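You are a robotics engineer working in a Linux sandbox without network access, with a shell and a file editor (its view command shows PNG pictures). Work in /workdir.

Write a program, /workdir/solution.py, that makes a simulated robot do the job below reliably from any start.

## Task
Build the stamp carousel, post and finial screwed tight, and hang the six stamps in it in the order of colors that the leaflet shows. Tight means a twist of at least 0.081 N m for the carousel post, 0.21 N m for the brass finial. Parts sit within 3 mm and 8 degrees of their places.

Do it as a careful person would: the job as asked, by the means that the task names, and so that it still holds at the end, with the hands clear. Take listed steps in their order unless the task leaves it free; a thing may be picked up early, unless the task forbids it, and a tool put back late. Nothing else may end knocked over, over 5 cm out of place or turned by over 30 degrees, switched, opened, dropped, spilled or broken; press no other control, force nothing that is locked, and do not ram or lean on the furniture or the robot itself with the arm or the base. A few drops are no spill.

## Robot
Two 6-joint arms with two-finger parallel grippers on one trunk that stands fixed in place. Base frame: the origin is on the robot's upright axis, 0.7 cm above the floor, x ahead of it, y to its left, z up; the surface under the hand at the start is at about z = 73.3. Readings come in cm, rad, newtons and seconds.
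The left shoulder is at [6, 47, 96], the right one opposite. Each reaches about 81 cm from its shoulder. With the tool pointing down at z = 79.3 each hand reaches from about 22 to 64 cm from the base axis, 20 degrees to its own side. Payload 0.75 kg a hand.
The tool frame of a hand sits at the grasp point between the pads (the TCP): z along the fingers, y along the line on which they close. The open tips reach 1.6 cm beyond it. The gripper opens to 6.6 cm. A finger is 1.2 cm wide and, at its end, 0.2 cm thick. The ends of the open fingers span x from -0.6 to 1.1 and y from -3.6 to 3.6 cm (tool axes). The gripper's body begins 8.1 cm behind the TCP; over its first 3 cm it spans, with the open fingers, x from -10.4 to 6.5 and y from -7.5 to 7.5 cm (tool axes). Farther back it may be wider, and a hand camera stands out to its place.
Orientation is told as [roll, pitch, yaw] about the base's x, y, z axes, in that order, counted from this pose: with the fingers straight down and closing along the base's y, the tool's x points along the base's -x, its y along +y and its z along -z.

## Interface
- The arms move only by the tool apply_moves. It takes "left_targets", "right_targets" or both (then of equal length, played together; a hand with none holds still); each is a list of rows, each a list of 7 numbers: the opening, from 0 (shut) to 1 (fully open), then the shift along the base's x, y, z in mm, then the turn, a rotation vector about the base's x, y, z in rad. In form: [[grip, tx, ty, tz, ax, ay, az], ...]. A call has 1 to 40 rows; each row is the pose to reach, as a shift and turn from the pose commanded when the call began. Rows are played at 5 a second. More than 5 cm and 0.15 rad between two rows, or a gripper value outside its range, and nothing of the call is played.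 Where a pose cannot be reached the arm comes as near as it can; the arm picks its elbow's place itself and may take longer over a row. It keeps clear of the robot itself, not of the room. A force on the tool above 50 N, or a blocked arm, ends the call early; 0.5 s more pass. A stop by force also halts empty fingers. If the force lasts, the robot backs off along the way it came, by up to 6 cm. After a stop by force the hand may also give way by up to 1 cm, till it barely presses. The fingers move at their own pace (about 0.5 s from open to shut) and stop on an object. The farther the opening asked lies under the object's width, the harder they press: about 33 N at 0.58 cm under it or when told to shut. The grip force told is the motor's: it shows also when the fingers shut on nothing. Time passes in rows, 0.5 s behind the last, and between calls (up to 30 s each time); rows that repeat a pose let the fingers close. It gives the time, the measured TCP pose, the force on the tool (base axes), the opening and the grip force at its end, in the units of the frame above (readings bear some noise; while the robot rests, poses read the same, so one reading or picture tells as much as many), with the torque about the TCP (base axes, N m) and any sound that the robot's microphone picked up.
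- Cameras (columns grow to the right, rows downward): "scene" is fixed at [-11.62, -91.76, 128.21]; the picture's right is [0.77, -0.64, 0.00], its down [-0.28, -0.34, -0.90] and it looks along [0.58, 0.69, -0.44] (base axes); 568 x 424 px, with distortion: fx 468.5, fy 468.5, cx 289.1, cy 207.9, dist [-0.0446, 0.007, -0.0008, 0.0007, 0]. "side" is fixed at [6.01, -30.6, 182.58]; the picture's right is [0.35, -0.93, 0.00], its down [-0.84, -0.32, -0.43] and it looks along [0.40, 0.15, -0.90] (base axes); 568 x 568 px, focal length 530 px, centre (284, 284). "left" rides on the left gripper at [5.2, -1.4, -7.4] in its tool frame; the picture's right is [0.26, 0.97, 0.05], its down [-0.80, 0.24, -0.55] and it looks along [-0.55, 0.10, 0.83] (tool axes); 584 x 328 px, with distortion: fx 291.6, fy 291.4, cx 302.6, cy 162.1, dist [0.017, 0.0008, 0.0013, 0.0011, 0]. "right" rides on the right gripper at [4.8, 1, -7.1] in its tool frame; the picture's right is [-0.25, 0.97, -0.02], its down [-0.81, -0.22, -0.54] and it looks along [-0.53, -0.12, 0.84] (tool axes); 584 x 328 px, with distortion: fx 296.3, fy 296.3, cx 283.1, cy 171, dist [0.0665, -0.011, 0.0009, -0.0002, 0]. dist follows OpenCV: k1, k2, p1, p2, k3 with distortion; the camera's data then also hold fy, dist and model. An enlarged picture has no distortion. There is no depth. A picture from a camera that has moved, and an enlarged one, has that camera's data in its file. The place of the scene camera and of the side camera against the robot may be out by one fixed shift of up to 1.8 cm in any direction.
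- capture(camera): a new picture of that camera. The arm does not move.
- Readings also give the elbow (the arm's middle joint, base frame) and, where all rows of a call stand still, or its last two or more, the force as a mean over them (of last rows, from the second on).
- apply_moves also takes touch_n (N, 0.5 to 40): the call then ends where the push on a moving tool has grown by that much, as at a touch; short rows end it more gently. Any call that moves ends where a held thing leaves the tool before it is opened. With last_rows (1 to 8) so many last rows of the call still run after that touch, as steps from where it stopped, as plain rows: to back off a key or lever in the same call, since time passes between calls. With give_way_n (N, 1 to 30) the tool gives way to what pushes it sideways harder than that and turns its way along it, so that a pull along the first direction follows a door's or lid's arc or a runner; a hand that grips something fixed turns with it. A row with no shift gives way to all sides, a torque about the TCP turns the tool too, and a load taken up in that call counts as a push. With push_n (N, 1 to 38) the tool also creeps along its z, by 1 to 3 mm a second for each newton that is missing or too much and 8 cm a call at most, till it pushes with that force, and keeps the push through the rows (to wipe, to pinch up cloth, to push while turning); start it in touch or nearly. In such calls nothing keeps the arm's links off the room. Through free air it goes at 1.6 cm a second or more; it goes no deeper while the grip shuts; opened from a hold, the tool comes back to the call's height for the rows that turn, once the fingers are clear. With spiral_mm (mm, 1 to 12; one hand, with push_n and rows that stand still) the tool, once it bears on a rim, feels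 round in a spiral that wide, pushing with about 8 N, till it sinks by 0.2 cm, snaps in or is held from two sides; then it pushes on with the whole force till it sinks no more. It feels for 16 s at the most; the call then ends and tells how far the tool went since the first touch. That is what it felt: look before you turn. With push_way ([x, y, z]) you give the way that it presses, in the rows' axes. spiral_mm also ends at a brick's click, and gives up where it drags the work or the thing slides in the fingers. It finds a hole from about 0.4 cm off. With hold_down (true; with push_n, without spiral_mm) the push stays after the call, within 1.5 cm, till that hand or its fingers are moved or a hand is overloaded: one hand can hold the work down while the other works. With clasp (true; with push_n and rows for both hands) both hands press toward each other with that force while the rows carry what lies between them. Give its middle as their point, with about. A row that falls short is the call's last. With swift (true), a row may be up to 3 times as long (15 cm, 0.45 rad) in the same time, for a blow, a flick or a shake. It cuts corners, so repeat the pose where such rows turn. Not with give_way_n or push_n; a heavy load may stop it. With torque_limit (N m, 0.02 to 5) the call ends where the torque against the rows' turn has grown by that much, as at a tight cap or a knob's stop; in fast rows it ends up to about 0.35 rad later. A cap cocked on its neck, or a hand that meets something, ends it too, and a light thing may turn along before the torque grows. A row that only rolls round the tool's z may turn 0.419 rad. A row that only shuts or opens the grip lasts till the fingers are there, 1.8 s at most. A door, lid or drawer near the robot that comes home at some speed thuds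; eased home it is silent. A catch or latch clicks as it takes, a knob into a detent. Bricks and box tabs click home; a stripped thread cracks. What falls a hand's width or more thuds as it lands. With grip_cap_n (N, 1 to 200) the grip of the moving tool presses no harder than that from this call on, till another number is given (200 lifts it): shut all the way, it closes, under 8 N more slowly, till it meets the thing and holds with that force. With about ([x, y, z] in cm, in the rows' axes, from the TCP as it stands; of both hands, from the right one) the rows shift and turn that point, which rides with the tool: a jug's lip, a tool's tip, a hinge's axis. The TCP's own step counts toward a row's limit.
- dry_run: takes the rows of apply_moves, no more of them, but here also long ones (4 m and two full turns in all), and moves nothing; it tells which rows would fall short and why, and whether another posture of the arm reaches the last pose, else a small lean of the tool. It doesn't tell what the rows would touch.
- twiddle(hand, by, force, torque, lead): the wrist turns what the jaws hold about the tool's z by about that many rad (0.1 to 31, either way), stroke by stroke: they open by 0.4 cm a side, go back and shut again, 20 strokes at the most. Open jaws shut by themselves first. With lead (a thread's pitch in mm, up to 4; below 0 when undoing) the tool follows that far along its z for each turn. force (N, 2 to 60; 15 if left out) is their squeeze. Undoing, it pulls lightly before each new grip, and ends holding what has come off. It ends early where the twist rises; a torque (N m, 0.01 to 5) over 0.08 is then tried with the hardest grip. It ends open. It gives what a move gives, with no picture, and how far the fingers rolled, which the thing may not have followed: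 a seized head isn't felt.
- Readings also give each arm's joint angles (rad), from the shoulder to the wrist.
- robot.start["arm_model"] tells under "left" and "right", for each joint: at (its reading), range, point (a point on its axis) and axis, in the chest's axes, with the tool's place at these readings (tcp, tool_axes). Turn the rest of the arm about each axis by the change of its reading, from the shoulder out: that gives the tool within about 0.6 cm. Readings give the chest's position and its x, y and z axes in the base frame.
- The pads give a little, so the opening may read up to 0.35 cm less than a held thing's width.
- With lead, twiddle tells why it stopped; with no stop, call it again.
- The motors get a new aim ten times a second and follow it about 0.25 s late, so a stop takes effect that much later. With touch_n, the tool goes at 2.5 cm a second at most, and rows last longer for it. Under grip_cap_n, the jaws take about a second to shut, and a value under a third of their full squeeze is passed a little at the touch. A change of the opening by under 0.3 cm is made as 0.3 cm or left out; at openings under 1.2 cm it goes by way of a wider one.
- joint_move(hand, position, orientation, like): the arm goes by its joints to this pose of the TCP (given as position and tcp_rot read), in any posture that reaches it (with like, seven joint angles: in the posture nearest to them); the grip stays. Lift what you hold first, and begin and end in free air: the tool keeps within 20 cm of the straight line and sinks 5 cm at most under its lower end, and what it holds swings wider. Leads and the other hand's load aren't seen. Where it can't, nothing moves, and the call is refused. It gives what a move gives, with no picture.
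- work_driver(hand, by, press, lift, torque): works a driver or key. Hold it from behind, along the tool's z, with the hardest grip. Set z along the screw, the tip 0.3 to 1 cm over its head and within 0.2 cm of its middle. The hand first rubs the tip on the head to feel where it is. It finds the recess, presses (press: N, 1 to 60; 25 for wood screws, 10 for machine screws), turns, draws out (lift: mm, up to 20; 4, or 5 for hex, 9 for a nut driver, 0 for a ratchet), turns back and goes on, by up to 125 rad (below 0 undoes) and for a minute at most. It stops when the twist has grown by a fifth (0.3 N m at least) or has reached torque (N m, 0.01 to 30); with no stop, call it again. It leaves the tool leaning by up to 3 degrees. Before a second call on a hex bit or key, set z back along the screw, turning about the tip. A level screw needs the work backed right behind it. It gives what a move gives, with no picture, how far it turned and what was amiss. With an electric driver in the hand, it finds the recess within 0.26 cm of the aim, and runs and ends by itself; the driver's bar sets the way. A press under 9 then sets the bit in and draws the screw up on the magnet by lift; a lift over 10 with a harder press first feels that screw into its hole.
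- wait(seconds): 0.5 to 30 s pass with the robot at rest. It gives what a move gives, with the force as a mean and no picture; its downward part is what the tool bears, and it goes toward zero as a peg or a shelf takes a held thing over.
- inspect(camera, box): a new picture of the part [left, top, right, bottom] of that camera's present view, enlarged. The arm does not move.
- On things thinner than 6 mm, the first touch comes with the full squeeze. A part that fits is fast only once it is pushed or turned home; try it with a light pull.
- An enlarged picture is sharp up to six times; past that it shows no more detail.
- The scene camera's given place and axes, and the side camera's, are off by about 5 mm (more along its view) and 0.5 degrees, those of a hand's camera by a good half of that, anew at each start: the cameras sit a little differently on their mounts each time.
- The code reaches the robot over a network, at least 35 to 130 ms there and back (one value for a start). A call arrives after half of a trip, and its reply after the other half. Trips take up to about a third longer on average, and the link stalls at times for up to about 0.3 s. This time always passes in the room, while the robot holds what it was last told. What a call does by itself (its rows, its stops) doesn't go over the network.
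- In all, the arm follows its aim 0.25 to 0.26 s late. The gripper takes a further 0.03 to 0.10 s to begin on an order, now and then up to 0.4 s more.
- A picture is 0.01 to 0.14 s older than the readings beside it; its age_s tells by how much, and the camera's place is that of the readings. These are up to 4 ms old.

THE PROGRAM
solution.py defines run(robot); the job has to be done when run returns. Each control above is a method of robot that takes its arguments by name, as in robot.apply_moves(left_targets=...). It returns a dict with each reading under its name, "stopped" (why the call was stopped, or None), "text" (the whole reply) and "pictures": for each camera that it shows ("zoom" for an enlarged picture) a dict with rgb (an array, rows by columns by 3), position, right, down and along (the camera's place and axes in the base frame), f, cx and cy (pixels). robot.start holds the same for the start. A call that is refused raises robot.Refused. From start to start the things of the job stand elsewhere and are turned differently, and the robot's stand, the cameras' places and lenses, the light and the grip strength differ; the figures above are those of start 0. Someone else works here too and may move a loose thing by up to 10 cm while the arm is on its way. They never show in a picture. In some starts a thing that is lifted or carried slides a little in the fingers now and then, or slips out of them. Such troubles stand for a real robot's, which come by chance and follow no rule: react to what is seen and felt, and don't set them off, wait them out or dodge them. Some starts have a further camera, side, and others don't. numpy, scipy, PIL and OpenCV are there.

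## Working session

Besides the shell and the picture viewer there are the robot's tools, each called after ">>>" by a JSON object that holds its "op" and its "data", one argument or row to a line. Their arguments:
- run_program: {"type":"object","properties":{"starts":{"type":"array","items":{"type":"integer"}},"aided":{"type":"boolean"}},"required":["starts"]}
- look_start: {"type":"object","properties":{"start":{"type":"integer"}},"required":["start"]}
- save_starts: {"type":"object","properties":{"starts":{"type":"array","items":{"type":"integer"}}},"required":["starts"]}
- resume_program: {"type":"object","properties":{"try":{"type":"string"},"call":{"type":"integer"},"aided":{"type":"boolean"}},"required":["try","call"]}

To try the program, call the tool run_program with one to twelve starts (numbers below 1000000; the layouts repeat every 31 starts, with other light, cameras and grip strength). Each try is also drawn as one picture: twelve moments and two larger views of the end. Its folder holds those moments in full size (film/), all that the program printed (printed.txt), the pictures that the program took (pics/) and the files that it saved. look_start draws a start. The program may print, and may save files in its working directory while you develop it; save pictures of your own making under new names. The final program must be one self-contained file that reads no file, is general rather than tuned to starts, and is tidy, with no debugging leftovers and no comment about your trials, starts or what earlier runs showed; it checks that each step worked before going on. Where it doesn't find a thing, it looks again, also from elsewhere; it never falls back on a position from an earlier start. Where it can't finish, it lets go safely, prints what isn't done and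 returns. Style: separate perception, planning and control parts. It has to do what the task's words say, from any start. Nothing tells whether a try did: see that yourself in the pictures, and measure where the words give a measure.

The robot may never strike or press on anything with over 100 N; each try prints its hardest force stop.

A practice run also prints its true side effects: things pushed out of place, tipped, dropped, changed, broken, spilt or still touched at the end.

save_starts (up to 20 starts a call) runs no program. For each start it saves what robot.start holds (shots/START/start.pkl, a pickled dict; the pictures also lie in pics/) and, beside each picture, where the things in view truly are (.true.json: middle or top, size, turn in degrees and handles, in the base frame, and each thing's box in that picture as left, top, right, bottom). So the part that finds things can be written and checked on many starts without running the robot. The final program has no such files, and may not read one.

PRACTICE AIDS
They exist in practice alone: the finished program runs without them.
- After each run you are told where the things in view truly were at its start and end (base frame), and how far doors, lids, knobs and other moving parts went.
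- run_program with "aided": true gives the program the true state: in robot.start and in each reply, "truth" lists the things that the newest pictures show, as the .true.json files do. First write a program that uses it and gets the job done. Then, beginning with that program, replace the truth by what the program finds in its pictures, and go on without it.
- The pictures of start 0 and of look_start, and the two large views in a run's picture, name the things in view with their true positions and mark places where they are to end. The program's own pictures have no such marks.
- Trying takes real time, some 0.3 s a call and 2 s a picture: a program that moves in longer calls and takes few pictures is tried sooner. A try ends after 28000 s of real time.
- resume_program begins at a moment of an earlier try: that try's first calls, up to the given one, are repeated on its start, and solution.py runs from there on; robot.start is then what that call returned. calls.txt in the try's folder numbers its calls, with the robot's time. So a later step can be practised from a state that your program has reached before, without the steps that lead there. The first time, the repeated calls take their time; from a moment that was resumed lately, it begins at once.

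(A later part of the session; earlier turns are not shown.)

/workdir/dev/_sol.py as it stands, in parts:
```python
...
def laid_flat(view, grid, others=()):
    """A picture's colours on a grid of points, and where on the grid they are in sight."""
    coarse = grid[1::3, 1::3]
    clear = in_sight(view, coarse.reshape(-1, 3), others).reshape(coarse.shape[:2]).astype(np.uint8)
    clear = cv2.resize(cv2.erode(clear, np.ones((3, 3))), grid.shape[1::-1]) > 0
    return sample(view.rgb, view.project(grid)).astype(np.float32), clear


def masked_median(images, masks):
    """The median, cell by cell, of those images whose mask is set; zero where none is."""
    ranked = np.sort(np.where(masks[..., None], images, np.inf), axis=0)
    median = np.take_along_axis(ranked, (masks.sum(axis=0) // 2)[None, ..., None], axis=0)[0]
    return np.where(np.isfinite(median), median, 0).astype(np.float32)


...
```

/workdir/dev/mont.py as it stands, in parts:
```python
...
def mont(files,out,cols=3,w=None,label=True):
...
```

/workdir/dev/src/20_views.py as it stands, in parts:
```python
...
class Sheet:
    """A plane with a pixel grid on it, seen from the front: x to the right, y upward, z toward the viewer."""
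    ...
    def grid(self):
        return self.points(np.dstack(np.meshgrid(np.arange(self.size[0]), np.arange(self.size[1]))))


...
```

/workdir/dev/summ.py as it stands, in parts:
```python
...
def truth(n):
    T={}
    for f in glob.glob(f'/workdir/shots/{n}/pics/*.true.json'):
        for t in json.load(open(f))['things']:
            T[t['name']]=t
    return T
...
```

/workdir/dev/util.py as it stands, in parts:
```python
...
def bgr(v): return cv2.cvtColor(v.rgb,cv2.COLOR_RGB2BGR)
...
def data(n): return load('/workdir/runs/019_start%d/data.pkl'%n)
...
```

```bash
cd /workdir/dev && cat h_log.py x_common.py x1.py x2.py x3.py x4.py x5.py x6.py x7.py util.py t5.py xm.sh vw.py summ.py
```

```text
# ---- development harness
import pickle,time,sys,os,traceback
cv2.setNumThreads(1)
np.set_printoptions(precision=2,suppress=True,linewidth=200)
_LOG=None;TRUTH={};VIEWS=[];CALLS=[];NCALL=[0]
def log(*a):
    global _LOG
    if _LOG is None: _LOG=open('log.txt','w')
    print('[%d]'%NCALL[0],*a,file=_LOG,flush=True)
_call=Link.call
_std=('_position','_tcp_rot','_ft_force','_mean force','_moment','_gripper_width','_finger_force','_joint angles','_elbow')
def _logged(self,name,**k):
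    NCALL[0]+=1
    r=_call(self,name,**k)
    CALLS.append((NCALL[0],name,k,{a:b for a,b in r.items() if a not in('pictures','text')}))
    TRUTH.update({t['name']:t for t in r.get('truth',[])})
    x={a:b for a,b in r.items() if b is not None and not a.endswith(_std) and a not in('text','clock','truth','pictures','taken','chest position','chest axes') and 'allow a turn' not in a and 'stopped in' not in a and name!='inspect'}
    if x: log('   reply',name,{a:b for a,b in k.items() if 'targets' not in a},x)
    return r
Link.call=_logged
_view0=Arm._view
def _v(self,p):
    v=_view0(self,p);v.number=NCALL[0];v.side=self.side;VIEWS.append(v);return v
Arm._view=_v
def state(a): return '%s p%s lean%s F%s M%s w%.2f g%.0f'%(a.side,a.pose[:3,3],np.degrees(a.pose[:2,2]),a.read('ft_force'),a.read('moment'),a.opening,a.read('finger_force'))
NAMES={'carousel foot':'foot','carousel post':'post','stamp holder disc':'disc','brass finial':'finial',**{c+' office stamp':c for c in COLOURS}}
LONG={v:k for k,v in NAMES.items()}
def tr(n): t=TRUTH.get(LONG[n]);return t and 'TRUE %s %s yaw %s tilt %s z %s'%(n,t['centre'],t['yaw'],t['tilt'],t['foot_top_z'])
def show(t): return '%s p%s lean%s yaw%.0f s%.3f'%(t.name,t.pose[:3,3],np.degrees(t.pose[:2,2]),np.degrees(azimuth(t.pose[:3,0])),t.scale)
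def _mod(): sys.modules.setdefault(__name__,type(sys)(__name__)).__dict__.update(globals())
def dump(o,f): _mod();pickle.dump(o,open(f,'wb'))
def undump(f): _mod();return pickle.load(open(f,'rb'))
Link.__getstate__=lambda s:{'robot':None}
Thing.__getstate__=lambda s:(s.name,s.scale,s.pose)
Thing.__setstate__=lambda s,x:s.__init__(*x)
def look_pose(arm,eye,target,roll=0.):
    along=unit(target-eye);right=unit(np.cross(UP,along))
    cam=make_pose(eye,np.column_stack([right,np.cross(along,right),along])@rotation(UP*roll)@rotation([-.12,0,0]))
    return cam@inverse(arm.mount)
def jgo(arm,q):
    r=arm.sweep(np.linspace(arm.posture,q,30)[1:])
    log('go',arm.side,r,'err',(arm.posture-q)*1000,(arm.pose-arm.kinematics.forward(q))[:3,3]*10)
def lowest(P): return min(place(P,[[0,3.6,1.6],[0,-3.6,1.6],[-11,4,-8],[-11,-4,-8],[6.5,0,-6.5],[0,7.5,-8],[0,-7.5,-8]])[:,2])
def calibrate(arms):
    rng=np.random.default_rng(0);V=[]
    for a in arms:
        jgo(a,a.kinematics.solve(shifted(a.pose,UP*(106-a.pose[2,3]))))
        a.home=a.kinematics.solve(make_pose([34,45*OUTWARD[a.side],104],tool_axes(0,.2)));jgo(a,a.home)
    for a in arms:
        C=[]
        while len(C)<150:
            P=look_pose(a,rng.uniform([22,-8,100],[44,35,120])*[1,OUTWARD[a.side],1],np.array([68,-5,86.])+rng.uniform(-4,4,3),rng.uniform(-1.6,1.6))
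            q=a.kinematics.solve(P)
            if a.kinematics.slack(q)>0.05 and q[4]>.3 and lowest(P)>95 and P[0,3]<52: C.append(q)
        C=np.array(C);S=[a.home]
        for i in range(10): S.append(C[np.argmax(np.min([norm((C-s)*[2,1,1,1,1,1]) for s in S],0))])
        S=S[1:]
        while S:
            q=S.pop(int(np.argmin([norm(s-a.posture) for s in S])));jgo(a,q);V.append(a.look())
        jgo(a,a.home)
    c=Calibration(V,[a.errors for a in arms]).solve()
    log('cal',c.misfit,c.point,np.degrees(np.arccos(c.normal[2])))
    for a in arms: y=a.errors.values;log('   ',np.degrees(y[:6]),y[6:9]*10,np.degrees(y[9:12]))
def zoom_on(a,v,X,r):
    u=v.project(X);h=r*v.focal[0]/((X-v.eye)@v.pose[:3,2])
    return a.zoom([max(0,u[0]-h),max(0,u[1]-h),min(583,u[0]+h),min(327,u[1]+h)])
class W: pass
def guess(n):
    t=TRUTH[LONG[n]];return Thing(n,w.scale,upright([*t['centre'][:2],t['foot_top_z'][0]],np.radians(t['yaw'])))
def others(*n): return [t for t in w.things.values() if t.name not in n]
def planner(a,without=(),load=None,opening=None):
    return Planner(a.kinematics,np.vstack([t.skin for t in others(*without)]+[w.leaf]),w.table,opening or a.opening,load)
def travel(a,P,**k):
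    q=a.kinematics.solve(P) if P.shape==(4,4) else P
    way=planner(a,**k).route(a.posture,q);r=a.sweep(way)
    log('travel',a.side,len(way),r,'err',(a.posture-q)*1000,(a.pose-a.kinematics.forward(q))[:3,3]*10)
def settle(a,P,*x,**k):
    n=NCALL[0];r=a.settle(P,*x,**k);log('settle',r,NCALL[0]-n,(a.pose-P)[:3,3]*10,np.degrees(rotation_vector(a.pose@inverse(P))))
def glide(a,P,*x,**k):
    r=a.glide(P,*x,**k);log('glide',r,(a.pose-P)[:3,3]*10,state(a))
def measure(a,n,spread,V=None,hide=()):
    V=V or [a.look()];f=Fit(w.things[n],V,spread,others(n,*hide)).solve();log('fit q%.2f seen%.2f'%(f.quality,f.seen),show(f.thing),'d',(f.thing.pose-w.things[n].pose)[:3,3]*10,tr(n));assert f.quality>.2;w.things[n]=f.thing;return f.thing
def down(a,X,dyaw=0): return make_pose(X,tool_axes(azimuth(X-a.kinematics.shoulder)+dyaw))
def ck(label): dump((w,TRUTH),'ck_%s_%d.pkl'%(label,NCALL[0]))
def begin(robot,f=None):
    global w,L,R
    if f:
        w,T=undump(f);TRUTH.update(T);w.link.robot=robot;w.link.readings=robot.start;NCALL[0]=int(f[:-4].split('_')[-1]);L,R=w.arms;return
    w=W();w.link=Link(robot);w.arms=L,R=[Arm(w.link,s) for s in SIDES]
    TRUTH.update({t['name']:t for t in robot.start['truth']})
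    calibrate(w.arms);L.look();R.look()
    w.scale=TRUTH['carousel foot']['size'][0]/12.5;w.table=TRUTH['carousel foot']['foot_top_z'][0]
    w.things={n:guess(n) for n in LONG if LONG[n] in TRUTH}
    t=TRUTH['carousel leaflet'];w.leaf=Sheet(np.array(t['centre']),heading(np.radians(t['yaw']-90))*.866+UP*.5,(42,30),.7).grid().reshape(-1,3)
    L.set_grip(6.6);ck('cal')
def pick(a,n,h,opening,dyaw=0,x=0):
    O=make_pose([-x,0,0])
    t=w.things[n];a.set_grip(opening)
    P=down(a,t.level(h)+UP*7,dyaw);travel(a,P);settle(a,P,level=.2,height=.5)
    t=measure(a,n,[.4,.4,.15,.005,.005,.1,1e-4])
    P=down(a,t.level(h)+UP*1.6,dyaw)@O;glide(a,shifted(P,UP*.05));settle(a,P,UP*1.5,height=.15)
    t=measure(a,n,[.15,.15,.15,.005,.005,.05,1e-4])
    P=down(a,t.level(h)+UP*1.6,dyaw)@O;settle(a,P,UP*1.5,height=.15)
    a.set_grip(0);log('shut',state(a))
    t=measure(a,n,[.15,.15,.15,.02,.02,.05,1e-4]);return inverse(a.pose)@t.pose
def inhand(a,n,G):
    w.things[n].pose=a.pose@G;t=measure(a,n,[.15,.15,.15,.03,.03,.05,1e-4]);G=inverse(a.pose)@t.pose;log('   in hand',show(t.at(G)));return G
def main(robot):
    begin(robot)
    G=pick(R,'foot',1.7,4.5)
    glide(R,shifted(R.pose,UP*1.5),.3);G=inhand(R,'foot',G)
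    P=make_pose([38,-5,R.pose[2,3]],R.pose);glide(R,P,.4);G=inhand(R,'foot',G)
    glide(R,shifted(R.pose,UP*(w.table-.3-w.things['foot'].pose[2,3])),.3);G=inhand(R,'foot',G)
    R.set_grip(5);glide(R,shifted(R.pose,UP*10));measure(R,'foot',[.3,.3,.1,.003,.003,.01,1e-4])
    R.set_grip(5);ck('foot')
    G=pick(R,'post',8.5,4.)
    glide(R,shifted(R.pose,UP*5),.3);G=inhand(R,'post',G)
    foot=w.things['foot'];load=w.things['post'].at(G)
    P=down(R,foot.level(3.1)+UP*(1.5+G[2,3]));travel(R,P,without=['post'],load=load);settle(R,P,level=.15,height=.4)
    G=inhand(R,'post',G);foot=measure(R,'foot',[.3,.3,.05,.003,.003,.01,1e-4])
    R.set_grip(0);ck('over')
def run(robot):
    try: main(robot)
    except Exception: log(traceback.format_exc());print('ERR')
    dump(VIEWS,'views.pkl');dump(({a:b for a,b in robot.start.items() if a!='pictures'},CALLS),'calls.pkl')
def q6pose(a,X,q6):
    q=a.kinematics.solve(down(a,X));q[5]=q6*a.kinematics.mirror;return a.kinematics.forward(q)
def strokes(n,count,opening,lim):
    for i in range(count):
        r=R.roll(5.4,torque_limit=lim);log('roll',r,state(R),R.posture[5]);R.look();log('   ',tr(n),tr('foot'),tr('disc') if n!='post' else '')
        R.set_grip(opening);R.roll(-2.7-R.aim[5]);log('back',state(R));R.set_grip(0,grip_cap_n=15)
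        if r: break
def main(robot):
    begin(robot,'/workdir/runs/013_start4/ck_cal_49.pkl')
    G=pick(R,'foot',1.7,4.5,.65,.38)
    P=make_pose([37,-8,R.pose[2,3]],R.pose);glide(R,P,.4,touching=True);G=inhand(R,'foot',G);glide(R,R.pose,touching=True)
    R.set_grip(5);glide(R,shifted(R.pose,UP*10));measure(R,'foot',[.3,.3,.1,.003,.003,.01,1e-4])
    G=pick(R,'post',8.5,4.)
    glide(R,shifted(R.pose,UP*5),.3);G=inhand(R,'post',G)
    foot=w.things['foot'];load=w.things['post'].at(G)
    def at(h): P=q6pose(R,foot.level(h),-2.7);return shifted(P,-P[:3,:3]@G[:3,3])
    travel(R,at(6.5),without=['post'],load=load);glide(R,at(4.6))
    G=inhand(R,'post',G);foot=measure(R,'foot',[.3,.3,.05,.003,.003,.01,1e-4])
    glide(R,at(3.45),.2);settle(R,at(3.45),G[:3,3]);G=inhand(R,'post',G)
    R.set_grip(0);ck('over')
    glide(R,at(2.5),.1,touching=True);G=inhand(R,'post',G)
    strokes('post',8,2.8,.12)
    R.set_grip(4);ck('post')
def yaw(n): return TRUTH[LONG[n]]['yaw']
def mz(a,n=3):
    m=[a.read('moment')@a.pose[:3,2]]
    for i in range(n): w.link.call('wait',seconds=.5);m.append(a.read('moment')@a.pose[:3,2])
    return -np.array(m)
def strokes(n,count,opening,cap):
    for i in range(count):
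        R.set_grip(0,grip_cap_n=cap);r=R.roll(5.4);log('roll',r,state(R),mz(R));R.look();log('   ',tr(n),tr('foot'),yaw('disc'),yaw('post'))
        R.set_grip(opening);R.roll(-2.7-R.aim[5]);log('back',state(R))
def tighten(n,top,press):
    R.set_grip(0,grip_cap_n=200);P=R.pose;glide(R,shifted(P,-UP*press),.2,touching=True)
    for i in range(14):
        R.roll(.1,.05);m=mz(R,2);log('t',R.pose[:3,3],R.read('ft_force'),m,yaw('finial'),yaw('post'),yaw('disc'),yaw('foot'),TRUTH['carousel foot']['centre'])
        if m.mean()>top: break
    glide(R,make_pose(P[:3,3],R.kinematics.forward(R.target)),.2,touching=True);R.set_grip(5);glide(R,shifted(R.pose,UP*7));R.look();log(tr(n),tr('foot'))
def mount(n,G,base,h,q6):
    def at(x): P=q6pose(R,w.things[base].level(h)+UP*x,q6);return shifted(P,-P[:3,:3]@G[:3,3])
    travel(R,at(4),without=[n],load=w.things[n].at(G));glide(R,at(1.5));G=inhand(R,n,G)
    glide(R,at(.35),.2);settle(R,at(.35),G[:3,3]);G=inhand(R,n,G);return at,G
def main(robot):
    begin(robot,'/workdir/runs/014_start4/ck_over_83.pkl')
    glide(R,shifted(R.pose,-UP*.9),.1,touching=True)
    strokes('post',6,3.,7);tighten('post',.24,1.2)
    measure(R,'foot',[.4,.4,.05,.003,.003,.01,1e-4],hide=['post']);w.things['post'].pose=shifted(w.things['foot'].pose,UP*2.35);measure(R,'post',[.1,.1,.1,.005,.005,.01,1e-4])
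    R.set_grip(5);ck('post')
    G=pick(R,'disc',.6,4.5,0,.38);glide(R,shifted(R.pose,UP*4),.3);G=inhand(R,'disc',G)
    at,G=mount('disc',G,'post',12.8,0)
    R.set_grip(0);ck('discover')
    for x in (-.6,-1.5,-2.6): glide(R,at(x),.1,touching=True);inhand(R,'disc',G)
    R.set_grip(4.5);glide(R,shifted(R.pose,UP*6));measure(R,'disc',[.2,.2,.3,.01,.01,.1,1e-4]);R.set_grip(5);ck('disc')
    G=pick(R,'finial',.25,4.5);glide(R,shifted(R.pose,UP*4),.3);G=inhand(R,'finial',G)
    at,G=mount('finial',G,'disc',2.3,-2.7)
    R.set_grip(0);ck('finover')
    glide(R,at(-.55),.1,touching=True);inhand(R,'finial',G)
    strokes('finial',6,4.,5);R.set_grip(4);ck('finrun');tighten('finial',.6,2.)
def brief(): return ' '.join('%s%s/%d/%d'%(n[:2],TRUTH[LONG[n]]['centre'],yaw(n),TRUTH[LONG[n]]['tilt']) for n in ('foot','post','disc','finial'))
def recentre(n,h):
    t=measure(R,n,[.25,.25,.2,.005,.005,.01,1e-4]);P=q6pose(R,t.level(h)+UP*1.6,-2.4)
    if norm((P-R.pose)[:3,3])>.4: glide(R,P,.3)
    settle(R,P,UP*1,height=.2)
def strokes(n,h,count,opening,cap,press):
    for i in range(count):
        R.set_grip(0,grip_cap_n=cap);done=False
        with R.pressing(press):
            for k in range(5):
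                r=R.roll(.94);m=mz(R,1);log('roll',r,state(R),m,brief())
                if m.mean()>.12: done=True;break
        R.set_grip(opening);log('open',state(R),brief());R.roll(-2.4-R.aim[5]);log('back',state(R));recentre(n,h)
        if done: break
def tighten(n,top,press):
    R.set_grip(0,grip_cap_n=200)
    with R.pressing(press):
        for i in range(14):
            R.roll(.05,.05);m=mz(R,2);log('t',state(R),m,brief())
            if m.mean()>top: break
    R.set_grip(4.5);log('open',state(R),brief());glide(R,shifted(R.pose,UP*9));R.look();log(tr(n),tr('foot'))
def main(robot):
    begin(robot,'/workdir/runs/014_start4/ck_over_83.pkl')
    glide(R,shifted(R.pose,-UP*.6),.1,touching=True)
    strokes('post',6.5,8,3.2,15,4);tighten('post',.24,10)
    measure(R,'foot',[.4,.4,.05,.003,.003,.01,1e-4],hide=['post']);w.things['post'].pose=shifted(w.things['foot'].pose,UP*2.35);measure(R,'post',[.1,.1,.1,.005,.005,.01,1e-4])
    R.set_grip(5);ck('post')
    G=pick(R,'disc',.6,4.5,0,.38);glide(R,shifted(R.pose,UP*4),.3);G=inhand(R,'disc',G)
    at,G=mount('disc',G,'post',12.8,0)
    R.set_grip(0);ck('discover')
    for x in (-.6,-1.5,-2.6): glide(R,at(x),.1,touching=True);inhand(R,'disc',G)
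    R.set_grip(4.5);glide(R,shifted(R.pose,UP*6));measure(R,'disc',[.2,.2,.3,.01,.01,.1,1e-4]);R.set_grip(5);ck('disc')
    G=pick(R,'finial',.25,4.5);glide(R,shifted(R.pose,UP*4),.3);G=inhand(R,'finial',G)
    at,G=mount('finial',G,'disc',2.3,-2.4)
    R.set_grip(0);ck('finover')
    glide(R,at(-.3),.1,touching=True);inhand(R,'finial',G)
    strokes('finial',.3,8,4.2,12,4);R.set_grip(4.2);ck('finrun');tighten('finial',.7,15.)
def peck(n,G,top,q6,depth):
    def at(X): P=q6pose(R,X,q6);return shifted(P,-P[:3,:3]@G[:3,3])
    travel(R,at(top+UP*4),without=[n],load=w.things[n].at(G));glide(R,at(top+UP*1.5));G=inhand(R,n,G)
    for off in [np.zeros(3)]+[.17*heading(a) for a in np.arange(6)*np.pi/3]:
        P=at(top+off+UP*.3);glide(R,P,.2);settle(R,P,G[:3,3],level=.06,height=.2)
        with R.pressing(8):
            log('press',place(R.pose,G[:3,3])-top,state(R),brief())
            ok=(place(R.pose,G[:3,3])-top)[2]<-depth
        if ok: return at,G
        glide(R,at(top+UP*.9),.2)
    raise Trouble('no')
def main(robot):
    begin(robot,'/workdir/runs/016_start4/ck_post_205.pkl')
    p=w.things['post'];p.pose=upright(p.pose[:3,3]);V=[]
    for q6 in (-1.2,1.2,0):
        glide(R,q6pose(R,p.level(12.8)+UP*2.7,q6));V.append(R.look())
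        measure(R,'post',[.1,.1,.05,1e-4,1e-4,1e-4,1e-4],V[-1:])
    p=measure(R,'post',[.1,.1,.1,1e-4,1e-4,1e-4,1e-4],V);glide(R,shifted(R.pose,UP*3))
    G=pick(R,'disc',.6,4.5,0,.38);glide(R,shifted(R.pose,UP*4),.3);G=inhand(R,'disc',G)
    at,G=peck('disc',G,p.level(12.8),0,.25)
    for x in (-1.5,-2.5): glide(R,at(p.level(12.8+x)),.1,touching=True);inhand(R,'disc',G)
    R.set_grip(4.5);glide(R,shifted(R.pose,UP*4));d=w.things['disc'];d.pose=upright(d.pose[:3,3],azimuth(d.pose[:3,0]));d=measure(R,'disc',[.2,.2,.3,1e-4,1e-4,.1,1e-4]);R.set_grip(5);ck('disc')
    G=pick(R,'finial',.25,4.5,0,.15);glide(R,shifted(R.pose,UP*4),.3);G=inhand(R,'finial',G)
    at,G=peck('finial',G,d.level(2.3),-2.4,.05);inhand(R,'finial',G)
    R.set_grip(0);ck('finover')
    strokes('finial',.3,8,4.2,12,4);R.set_grip(4.2);ck('finrun');tighten('finial',.7,12.)
def thread(n,G,top,q6,offs):
    def at(X): P=q6pose(R,X,q6);return shifted(P,-P[:3,:3]@G[:3,3])
    def rel(): return place(R.pose,G[:3,3])-top
    travel(R,at(top+UP*4),without=[n],load=w.things[n].at(G));glide(R,at(top+UP*1.5));G=inhand(R,n,G);R.set_grip(0);ck('finover')
    for off in offs:
        P=at(top+off*heading(1.)+UP*.25);glide(R,P,.2);settle(R,P,G[:3,3],level=.06,height=.15)
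        with R.pressing(7):
            log('press',rel(),state(R),brief())
            for k in range(5):
                r=R.roll(.94);log('roll',r,rel(),R.read('moment'),brief())
        z=rel()[2];P=R.pose
        for k in range(4):
            R.glide(shifted(P,UP*.2*(k+1)),.2,touching=True);log('pull',rel(),R.read('ft_force'),brief())
            if k==1: ok=rel()[2]-z<.1
        if ok or TRUTH['carousel foot']['centre'][2]>76.15: R.glide(P,.2,touching=True);return
        glide(R,shifted(R.pose,UP*.5),.2);R.roll(q6-R.aim[5])
def main(robot):
    begin(robot,'/workdir/runs/017_start4/ck_disc_238.pkl');d=w.things['disc']
    G=pick(R,'finial',.25,4.5,0,.15);glide(R,shifted(R.pose,UP*4),.3);G=inhand(R,'finial',G)
    thread('finial',G,d.level(2.3),-2.4,[.35,.22,.12,0]);inhand(R,'finial',G)
    R.set_grip(4.2);R.roll(-2.4-R.aim[5]);recentre('finial',.3)
    strokes('finial',.3,8,4.2,12,4);R.set_grip(4.2);ck('finrun');tighten('finial',.9,14.)
def main(robot):
    link=Link(robot);arms=[Arm(link,s) for s in SIDES];TRUTH.update({t['name']:t for t in robot.start['truth']})
    for a in arms:
        jgo(a,a.kinematics.solve(shifted(a.pose,UP*(106-a.pose[2,3]))));jgo(a,rest_posture(a))
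    def tour(a,Q):
        V=[]
        for q in Q: jgo(a,q);V.append(a.look())
        return V
    V=tour(arms[0],leaflet_postures(arms[0],np.array([68,0,86.]),4,7))
    spot=Calibration(V,[]).locate();log('spot',spot)
    V+=tour(arms[0],leaflet_postures(arms[0],spot,8));S=tour(arms[0],survey_postures(arms[0],0));jgo(arms[0],rest_posture(arms[0]))
    V+=tour(arms[1],leaflet_postures(arms[1],spot,11));S+=tour(arms[1],survey_postures(arms[1],0))
    t=time.process_time();c=Calibration(V,[a.errors for a in arms]).solve()
    log('cal',c.misfit,c.point,np.degrees(np.arccos(c.normal[2])),time.process_time()-t,TRUTH['carousel leaflet']['centre'])
    for v in S: v.update()
    c.grey=None;dump((c,S,TRUTH,arms),'data.pkl');VIEWS.clear()
import sys,pickle,glob,os,types,time
src=''.join(open(f).read() for f in sorted(glob.glob('/workdir/dev/src/*.py')))
open('/workdir/dev/_sol.py','w').write(src) if (not os.path.exists('/workdir/dev/_sol.py') or open('/workdir/dev/_sol.py').read()!=src) else None
sys.path.insert(0,'/workdir/dev')
import _sol
from _sol import *
from mont import mont
np.set_printoptions(precision=2,suppress=True,linewidth=200)
class U(pickle.Unpickler):
    def find_class(s,m,n): return getattr(_sol,n) if m.startswith('<') else super().find_class(m,n)
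def load(f): return U(open(f,'rb')).load()
def bgr(v): return cv2.cvtColor(v.rgb,cv2.COLOR_RGB2BGR)
def draw(v,things,im=None,k=1,col=(255,0,255)):
    im=cv2.resize(bgr(v),None,fx=k,fy=k,interpolation=cv2.INTER_CUBIC) if im is None else im
    for t in things:
        if t.pose is None or not v.shows(t.middle,-t.reach): continue
        p=EdgeProbes(v,t,[o for o in things if o is not t and o.pose is not None],200)
        for u,o in zip(p.pixels,p.outline): cv2.circle(im,tuple(np.round(((u+.5)*k-.5)*16).astype(int)),10,col if o else (255,255,0),-1,cv2.LINE_AA,4)
    return im
def crop(v,things,t,px=400,f=1.15):
    u=v.project(t.middle);h=f*t.reach*v.focal[0]/norm(t.middle-v.eye);k=px/(2*h)
    M=np.array([[k,0,px/2-k*u[0]],[0,k,px/2-k*u[1]]]);im=cv2.warpAffine(bgr(v),M,(px,px),flags=cv2.INTER_CUBIC)
    for t in things:
        if t.pose is None or not v.shows(t.middle,-t.reach): continue
        p=EdgeProbes(v,t,[o for o in things if o is not t and o.pose is not None],200)
        for x,o in zip(p.pixels,p.outline): cv2.circle(im,tuple(np.round((M@np.r_[x,1])*16).astype(int)),14,(255,0,255) if o else (255,255,0),-1,cv2.LINE_AA,4)
    return im
NAMES={'carousel foot':'foot','carousel post':'post','stamp holder disc':'disc','brass finial':'finial',**{c+' office stamp':c for c in COLOURS}}
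Thing.__setstate__=lambda s,x:s.__init__(*x)
STARTS=[0,1,2,5,9,11,13,14,21,26,28,30]
def data(n): return load('/workdir/runs/019_start%d/data.pkl'%n)
LONG={v:k for k,v in NAMES.items()}
from util import *
ims=[]
for n in STARTS:
    c,S,T,A=data(n);t=T['carousel leaflet'];t0=time.time()
    sh=Sheet(c.point,c.normal,(60,42),8);g=sh.grid()
    F,M=map(np.array,zip(*[laid_flat(v,g) for v in c.views]))
    im=masked_median(F,M).astype(np.uint8)[:,:,::-1].copy()
    for p in (place(inverse(sh.pose),c.marks)[:,:2]*[1,-1]*8+sh.size/2): cv2.circle(im,tuple(p.astype(int)),1,(255,0,255),-1)
    ims.append(im)
    for a in A: a.errors.values=np.zeros(12)
    for v in c.views: v.update()
    print(n,time.time()-t0,[print_spot(c.views[:k],np.array([68,0,86.]))-t['centre'] for k in (1,2,4,23)],t['size'],t['foot_top_z'])
mont(ims,'../view/a.png',4,480)
cd /workdir; d=$(ls -d runs/* | tail -1); ls $d | grep ck_; echo $d; grep -v '] go ' $d/log.txt | cut -c1-${1:-330}; date
from util import *
d=sorted(glob.glob('/workdir/runs/%s*'%sys.argv[1]))[-1];V={v.number:v for v in load(d+'/views.pkl')}
ks=[int(x) for x in sys.argv[2:]] or list(V)[-9:]
ims=[]
for k in ks:
    im=bgr(V[k]);cv2.putText(im,'%d %s'%(k,V[k].side),(4,16),0,.55,(255,0,255),2);ims.append(im)
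mont(ims,'../view/a.png',3,560)
import pickle,json,glob,sys,os
import numpy as np
def truth(n):
    T={}
    for f in glob.glob(f'/workdir/shots/{n}/pics/*.true.json'):
        for t in json.load(open(f))['things']:
            T[t['name']]=t
    return T
if __name__=='__main__':
  for n in sorted(map(int,os.listdir('shots'))):
    s=pickle.load(open(f'shots/{n}/start.pkl','rb'))
    T=truth(n)
    print('==',n,list(s['pictures']),s['left_position'],s['right_position'],s['chest position'], 'scene',s['pictures']['scene']['position'], 'side', s['pictures'].get('side',{}).get('position'))
    for k in sorted(T):
        t=T[k]; print('   %-22s'%k,t['centre'],t['size'],t['yaw'],t['tilt'],t['foot_top_z'], {a:b for a,b in t.items() if a not in('name','centre','size','yaw','tilt','foot_top_z','box')} or '')
```

View /workdir/start0/pics/000_scene.png

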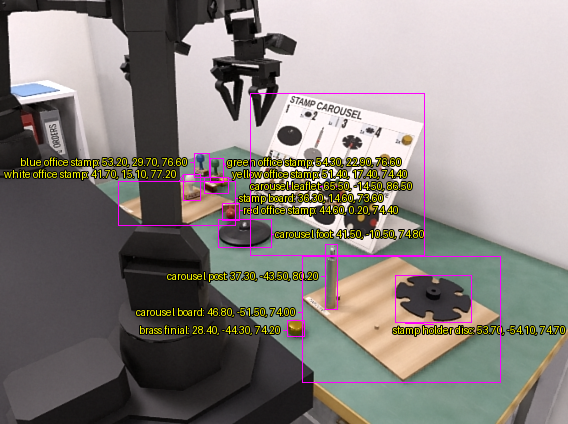

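```bash
cd /workdir/dev && cat mont.py && cat > t6.py <<'E'
from util import *
n=int(sys.argv[1]);c,S,T,A=data(n)
mont([bgr(v) for v in S],'../view/a.png',4,480)
for k,t in T.items(): print(k,t['centre'],t['size'],t['yaw'],t['tilt'],t['foot_top_z'])
sh=Sheet(c.point,c.normal,(60,42),20);g=sh.grid()
F,M=map(np.array,zip(*[laid_flat(v,g) for v in c.views]))
cv2.imwrite('../view/b.png',masked_median(F,M).astype(np.uint8)[:,:,::-1])
E
python3 t6.py 9; cd ..; python3 - <<'E'
import sys;sys.path.insert(0,'dev')
from summ import *
for n in range(31):
    T=truth(n)
    print(n,' '.join('%s(%d,%d%s)'%(k.replace('carousel ','').replace('stamp holder ','').replace('brass ','').replace(' office stamp','')[:5],*t['centre'][:2],'L' if t['tilt']>20 else '') for k,t in sorted(T.items())))
E
```

```text
import sys,cv2,numpy as np,os
def mont(files,out,cols=3,w=None,label=True):
    ims=[cv2.imread(f) if isinstance(f,str) else f for f in files]
    if w: ims=[cv2.resize(i,(w,int(i.shape[0]*w/i.shape[1])),interpolation=cv2.INTER_AREA if w<i.shape[1] else cv2.INTER_CUBIC) for i in ims]
    H=max(i.shape[0] for i in ims);W=max(i.shape[1] for i in ims)
    rows=(len(ims)+cols-1)//cols
    M=np.zeros((rows*H,min(cols,len(ims))*W,3),np.uint8)
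    for k,i in enumerate(ims):
        i=i.copy()
        if label and isinstance(files[k],str): cv2.putText(i,os.path.basename(files[k])[:-4],(3,12),0,0.42,(255,0,255),1)
        M[k//cols*H:k//cols*H+i.shape[0],k%cols*W:k%cols*W+i.shape[1]]=i
    cv2.imwrite(out,M)
if __name__=='__main__':
    mont(sys.argv[4:],sys.argv[1],int(sys.argv[2]),int(sys.argv[3]) or None)
carousel foot [39.7, -8.8, 76.1] [13.4, 13.4, 3.3] -50.0 0 [74.4, 77.8]
stamp holder disc [51.0, -30.7, 75.8] [14.5, 14.6, 1.7] 33.0 4 [74.2, 77.3]
white office stamp [42.4, 11.6, 78.0] [4.7, 2.7, 7.2] -162.0 0 [74.4, 81.6]
yellow office stamp [53.4, 14.5, 78.6] [4.7, 2.7, 7.2] 19.0 0 [75.0, 82.2]
green office stamp [34.2, 13.1, 78.0] [4.7, 2.7, 7.2] -145.0 0 [74.4, 81.6]
blue office stamp [37.7, 21.6, 78.0] [4.7, 2.7, 7.2] 118.0 0 [74.4, 81.6]
red office stamp [69.1, 27.9, 75.7] [4.7, 2.7, 7.2] 136.0 87 [74.1, 77.2]
black office stamp [60.3, 25.5, 78.6] [4.7, 2.7, 7.2] 113.0 0 [75.0, 82.2]
carousel post [38.1, -35.4, 81.9] [1.9, 1.9, 13.7] 62.0 0 [75.1, 88.7]
brass finial [48.1, -48.1, 76.1] [3.0, 3.0, 2.1] 104.0 0 [75.1, 77.2]
carousel board [43.2, -45.7, 75.2] [26.9, 26.9, 1.6] -96.0 0 [74.4, 76.0]
stamp board [54.3, 20.7, 74.7] [22.3, 21.3, 0.6] -78.0 0 [74.4, 75.0]
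carousel leaflet [74.4, -18.0, 87.7] [42.0, 19.3, 26.5] -97.0 0 [74.4, 101.0]
0 black(31,7) blue(53,29) finia(28,-44) board(46,-51) foot(41,-10) leafl(65,-14) post(37,-43) green(54,22) red(44,0L) stamp(36,14) disc(53,-54) white(41,15) yello(51,17L)
1 black(51,18) blue(45,37) finia(38,-25) board(51,-32) foot(45,0) leafl(73,6) post(41,-24) green(29,38) red(50,31) stamp(48,31) disc(62,-37) white(32,20) yello(42,30)
2 black(33,13) blue(55,11) finia(58,-34) foot(45,-9) post(36,-37) green(54,24) red(59,23) stamp(50,18) disc(54,-46) white(52,34) yello(35,15L)
3 black(55,26) blue(35,27) finia(32,-27) board(42,-41) foot(45,-14) post(34,-34) green(36,21) red(30,7) stamp(40,25) disc(49,-38) white(38,34) yello(56,9)
4 black(27,19) blue(48,26) finia(34,-39) board(38,-42) foot(46,-9) leafl(69,-7) post(32,-32) green(42,11) red(42,19) stamp(39,22) disc(46,-43) white(49,17) yello(30,26)
5 black(41,-2L) blue(28,22L) finia(43,-35) board(47,-44) foot(47,-15) post(39,-37) green(45,9) red(56,7) stamp(42,12) disc(55,-47) white(44,15) yello(32,8)
6 black(29,29) blue(32,20) finia(43,-55) board(44,-50) foot(43,-22) leafl(72,-4) post(37,-41) green(49,16) red(52,23) stamp(42,14) disc(48,-43) white(39,2) yello(31,8)
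7 black(28,31) blue(47,28) finia(33,-53) board(40,-47) foot(45,-2) leafl(69,-9) post(31,-37) green(56,32) red(36,9) stamp(36,19) disc(47,-36) white(42,9) yello(40,15)
8 black(51,21) blue(42,25) finia(37,-29) board(36,-37) foot(45,-6) leafl(68,-4) post(27,-28) green(42,41) red(57,28) stamp(45,27) disc(51,-37) white(44,8) yello(31,20)
9 black(60,25) blue(37,21) finia(48,-48) foot(39,-8) post(38,-35) green(34,13) red(69,27L) disc(51,-30) white(42,11) yello(53,14)
10 black(62,18) blue(62,37) finia(61,-32) foot(48,-6) post(35,-25) green(61,29) red(31,26) stamp(47,24) disc(43,-39) white(43,9L) yello(39,15)
11 black(32,25) blue(42,6L) finia(45,-52) board(55,-35) foot(52,-10) post(47,-26) green(63,15) red(47,36) stamp(48,22) disc(58,-28) white(62,32) yello(33,13)
12 black(31,3) blue(60,16) finia(44,-53) board(45,-46) foot(42,-21) leafl(75,-11) post(40,-38) green(31,11) red(43,29) stamp(46,14) disc(53,-41) white(59,7) yello(50,12)
13 black(61,32) blue(53,28) finia(39,-49) foot(51,-6) post(35,-34) green(33,18) red(34,27) stamp(51,17) disc(55,-34) white(34,5) yello(58,16)
14 black(44,12) blue(31,24) finia(39,-26L) board(44,-39) foot(43,-3) leafl(75,-4) post(36,-30) green(52,38) red(53,10) stamp(48,30) disc(50,-51) white(59,30) yello(31,36)
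15 black(26,24) blue(46,40) finia(38,-27) board(44,-31) foot(41,4) leafl(70,-6) post(37,-20) green(25,31) red(42,29) stamp(42,30) disc(49,-42) white(52,33) yello(34,13L)
16 black(57,26) blue(57,14) finia(28,-44) foot(45,-11) leafl(72,-8) post(44,-32) green(30,30) red(41,15) stamp(40,26) disc(49,-49) white(41,33) yello(44,36)
17 black(44,29) blue(30,29) finia(45,-36) board(44,-37) foot(53,-2) leafl(73,0) post(36,-27) green(32,38) red(53,24) stamp(45,25) disc(55,-37) white(32,16) yello(55,18)
18 black(60,22) blue(34,33) finia(47,-43) board(50,-32) foot(39,2) leafl(78,10) post(37,-32) green(33,44) red(58,40) stamp(44,36) disc(49,-18) white(52,31) yello(45,45)
19 black(28,31) blue(51,39) finia(40,-47) board(48,-35) foot(47,-7) leafl(73,6) post(39,-29) green(33,24) red(36,11) stamp(43,25) disc(57,-41) white(38,29) yello(57,27)
20 black(26,4) blue(48,37) finia(58,-31) board(48,-40) foot(48,-8) post(40,-30) green(32,24) red(40,23) stamp(40,22) disc(56,-43) white(52,9) yello(55,35)
21 black(37,28) blue(48,31) finia(44,-28) board(43,-36) foot(45,-6) leafl(71,-15) post(39,-25) green(48,10) red(30,33L) stamp(44,27) disc(33,-42) white(36,13L) yello(31,13)
22 black(56,30) blue(26,17) finia(27,-28) board(40,-34) foot(39,-8) leafl(69,-3) post(33,-24) green(47,32) red(48,20) stamp(39,31) disc(44,-29) white(28,30) yello(44,40)
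23 black(62,40) blue(46,41) finia(69,-22) board(58,-31) foot(52,-2) post(50,-25) green(53,15) red(40,21) stamp(56,30) disc(67,-38) white(54,24) yello(55,42)
24 black(33,35) blue(58,27) finia(50,-28) board(43,-41) foot(43,-8) leafl(71,-6) post(34,-37) green(53,35) red(28,17) stamp(43,20) disc(40,-48) white(29,24) yello(45,20)
25 black(56,10) blue(62,10) finia(53,-50) board(45,-43) foot(53,-9) post(34,-35) green(55,26) red(61,29) disc(51,-30) white(44,9) yello(47,29)
26 black(52,4) blue(43,22) finia(32,-42) board(49,-50) foot(51,-23) leafl(74,-17) post(42,-43) green(55,24) red(36,7) stamp(43,15) disc(59,-59) white(27,23) yello(47,4)
27 black(38,22) blue(48,13) finia(41,-32) board(41,-41) foot(48,-7) post(34,-32) green(36,28) red(62,10) stamp(46,21) disc(46,-50) white(63,24) yello(41,13)
28 black(42,14) blue(30,28) finia(47,-46) board(42,-37) foot(42,-6) leafl(71,-6) post(28,-33) green(45,31) red(41,40L) stamp(39,24) disc(46,-29) white(58,13) yello(40,10)
29 black(19,18) blue(26,30) finia(32,-54) board(42,-47) foot(40,-6) leafl(63,-7) post(37,-38) green(29,6) red(40,9) stamp(36,20) disc(45,-31) white(32,30) yello(27,20)
30 black(56,41) blue(67,25) finia(44,-22) board(47,-29) foot(52,1) post(39,-20) green(37,27) red(51,27) stamp(53,27) disc(49,-36) white(36,15) yello(47,13L)
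```

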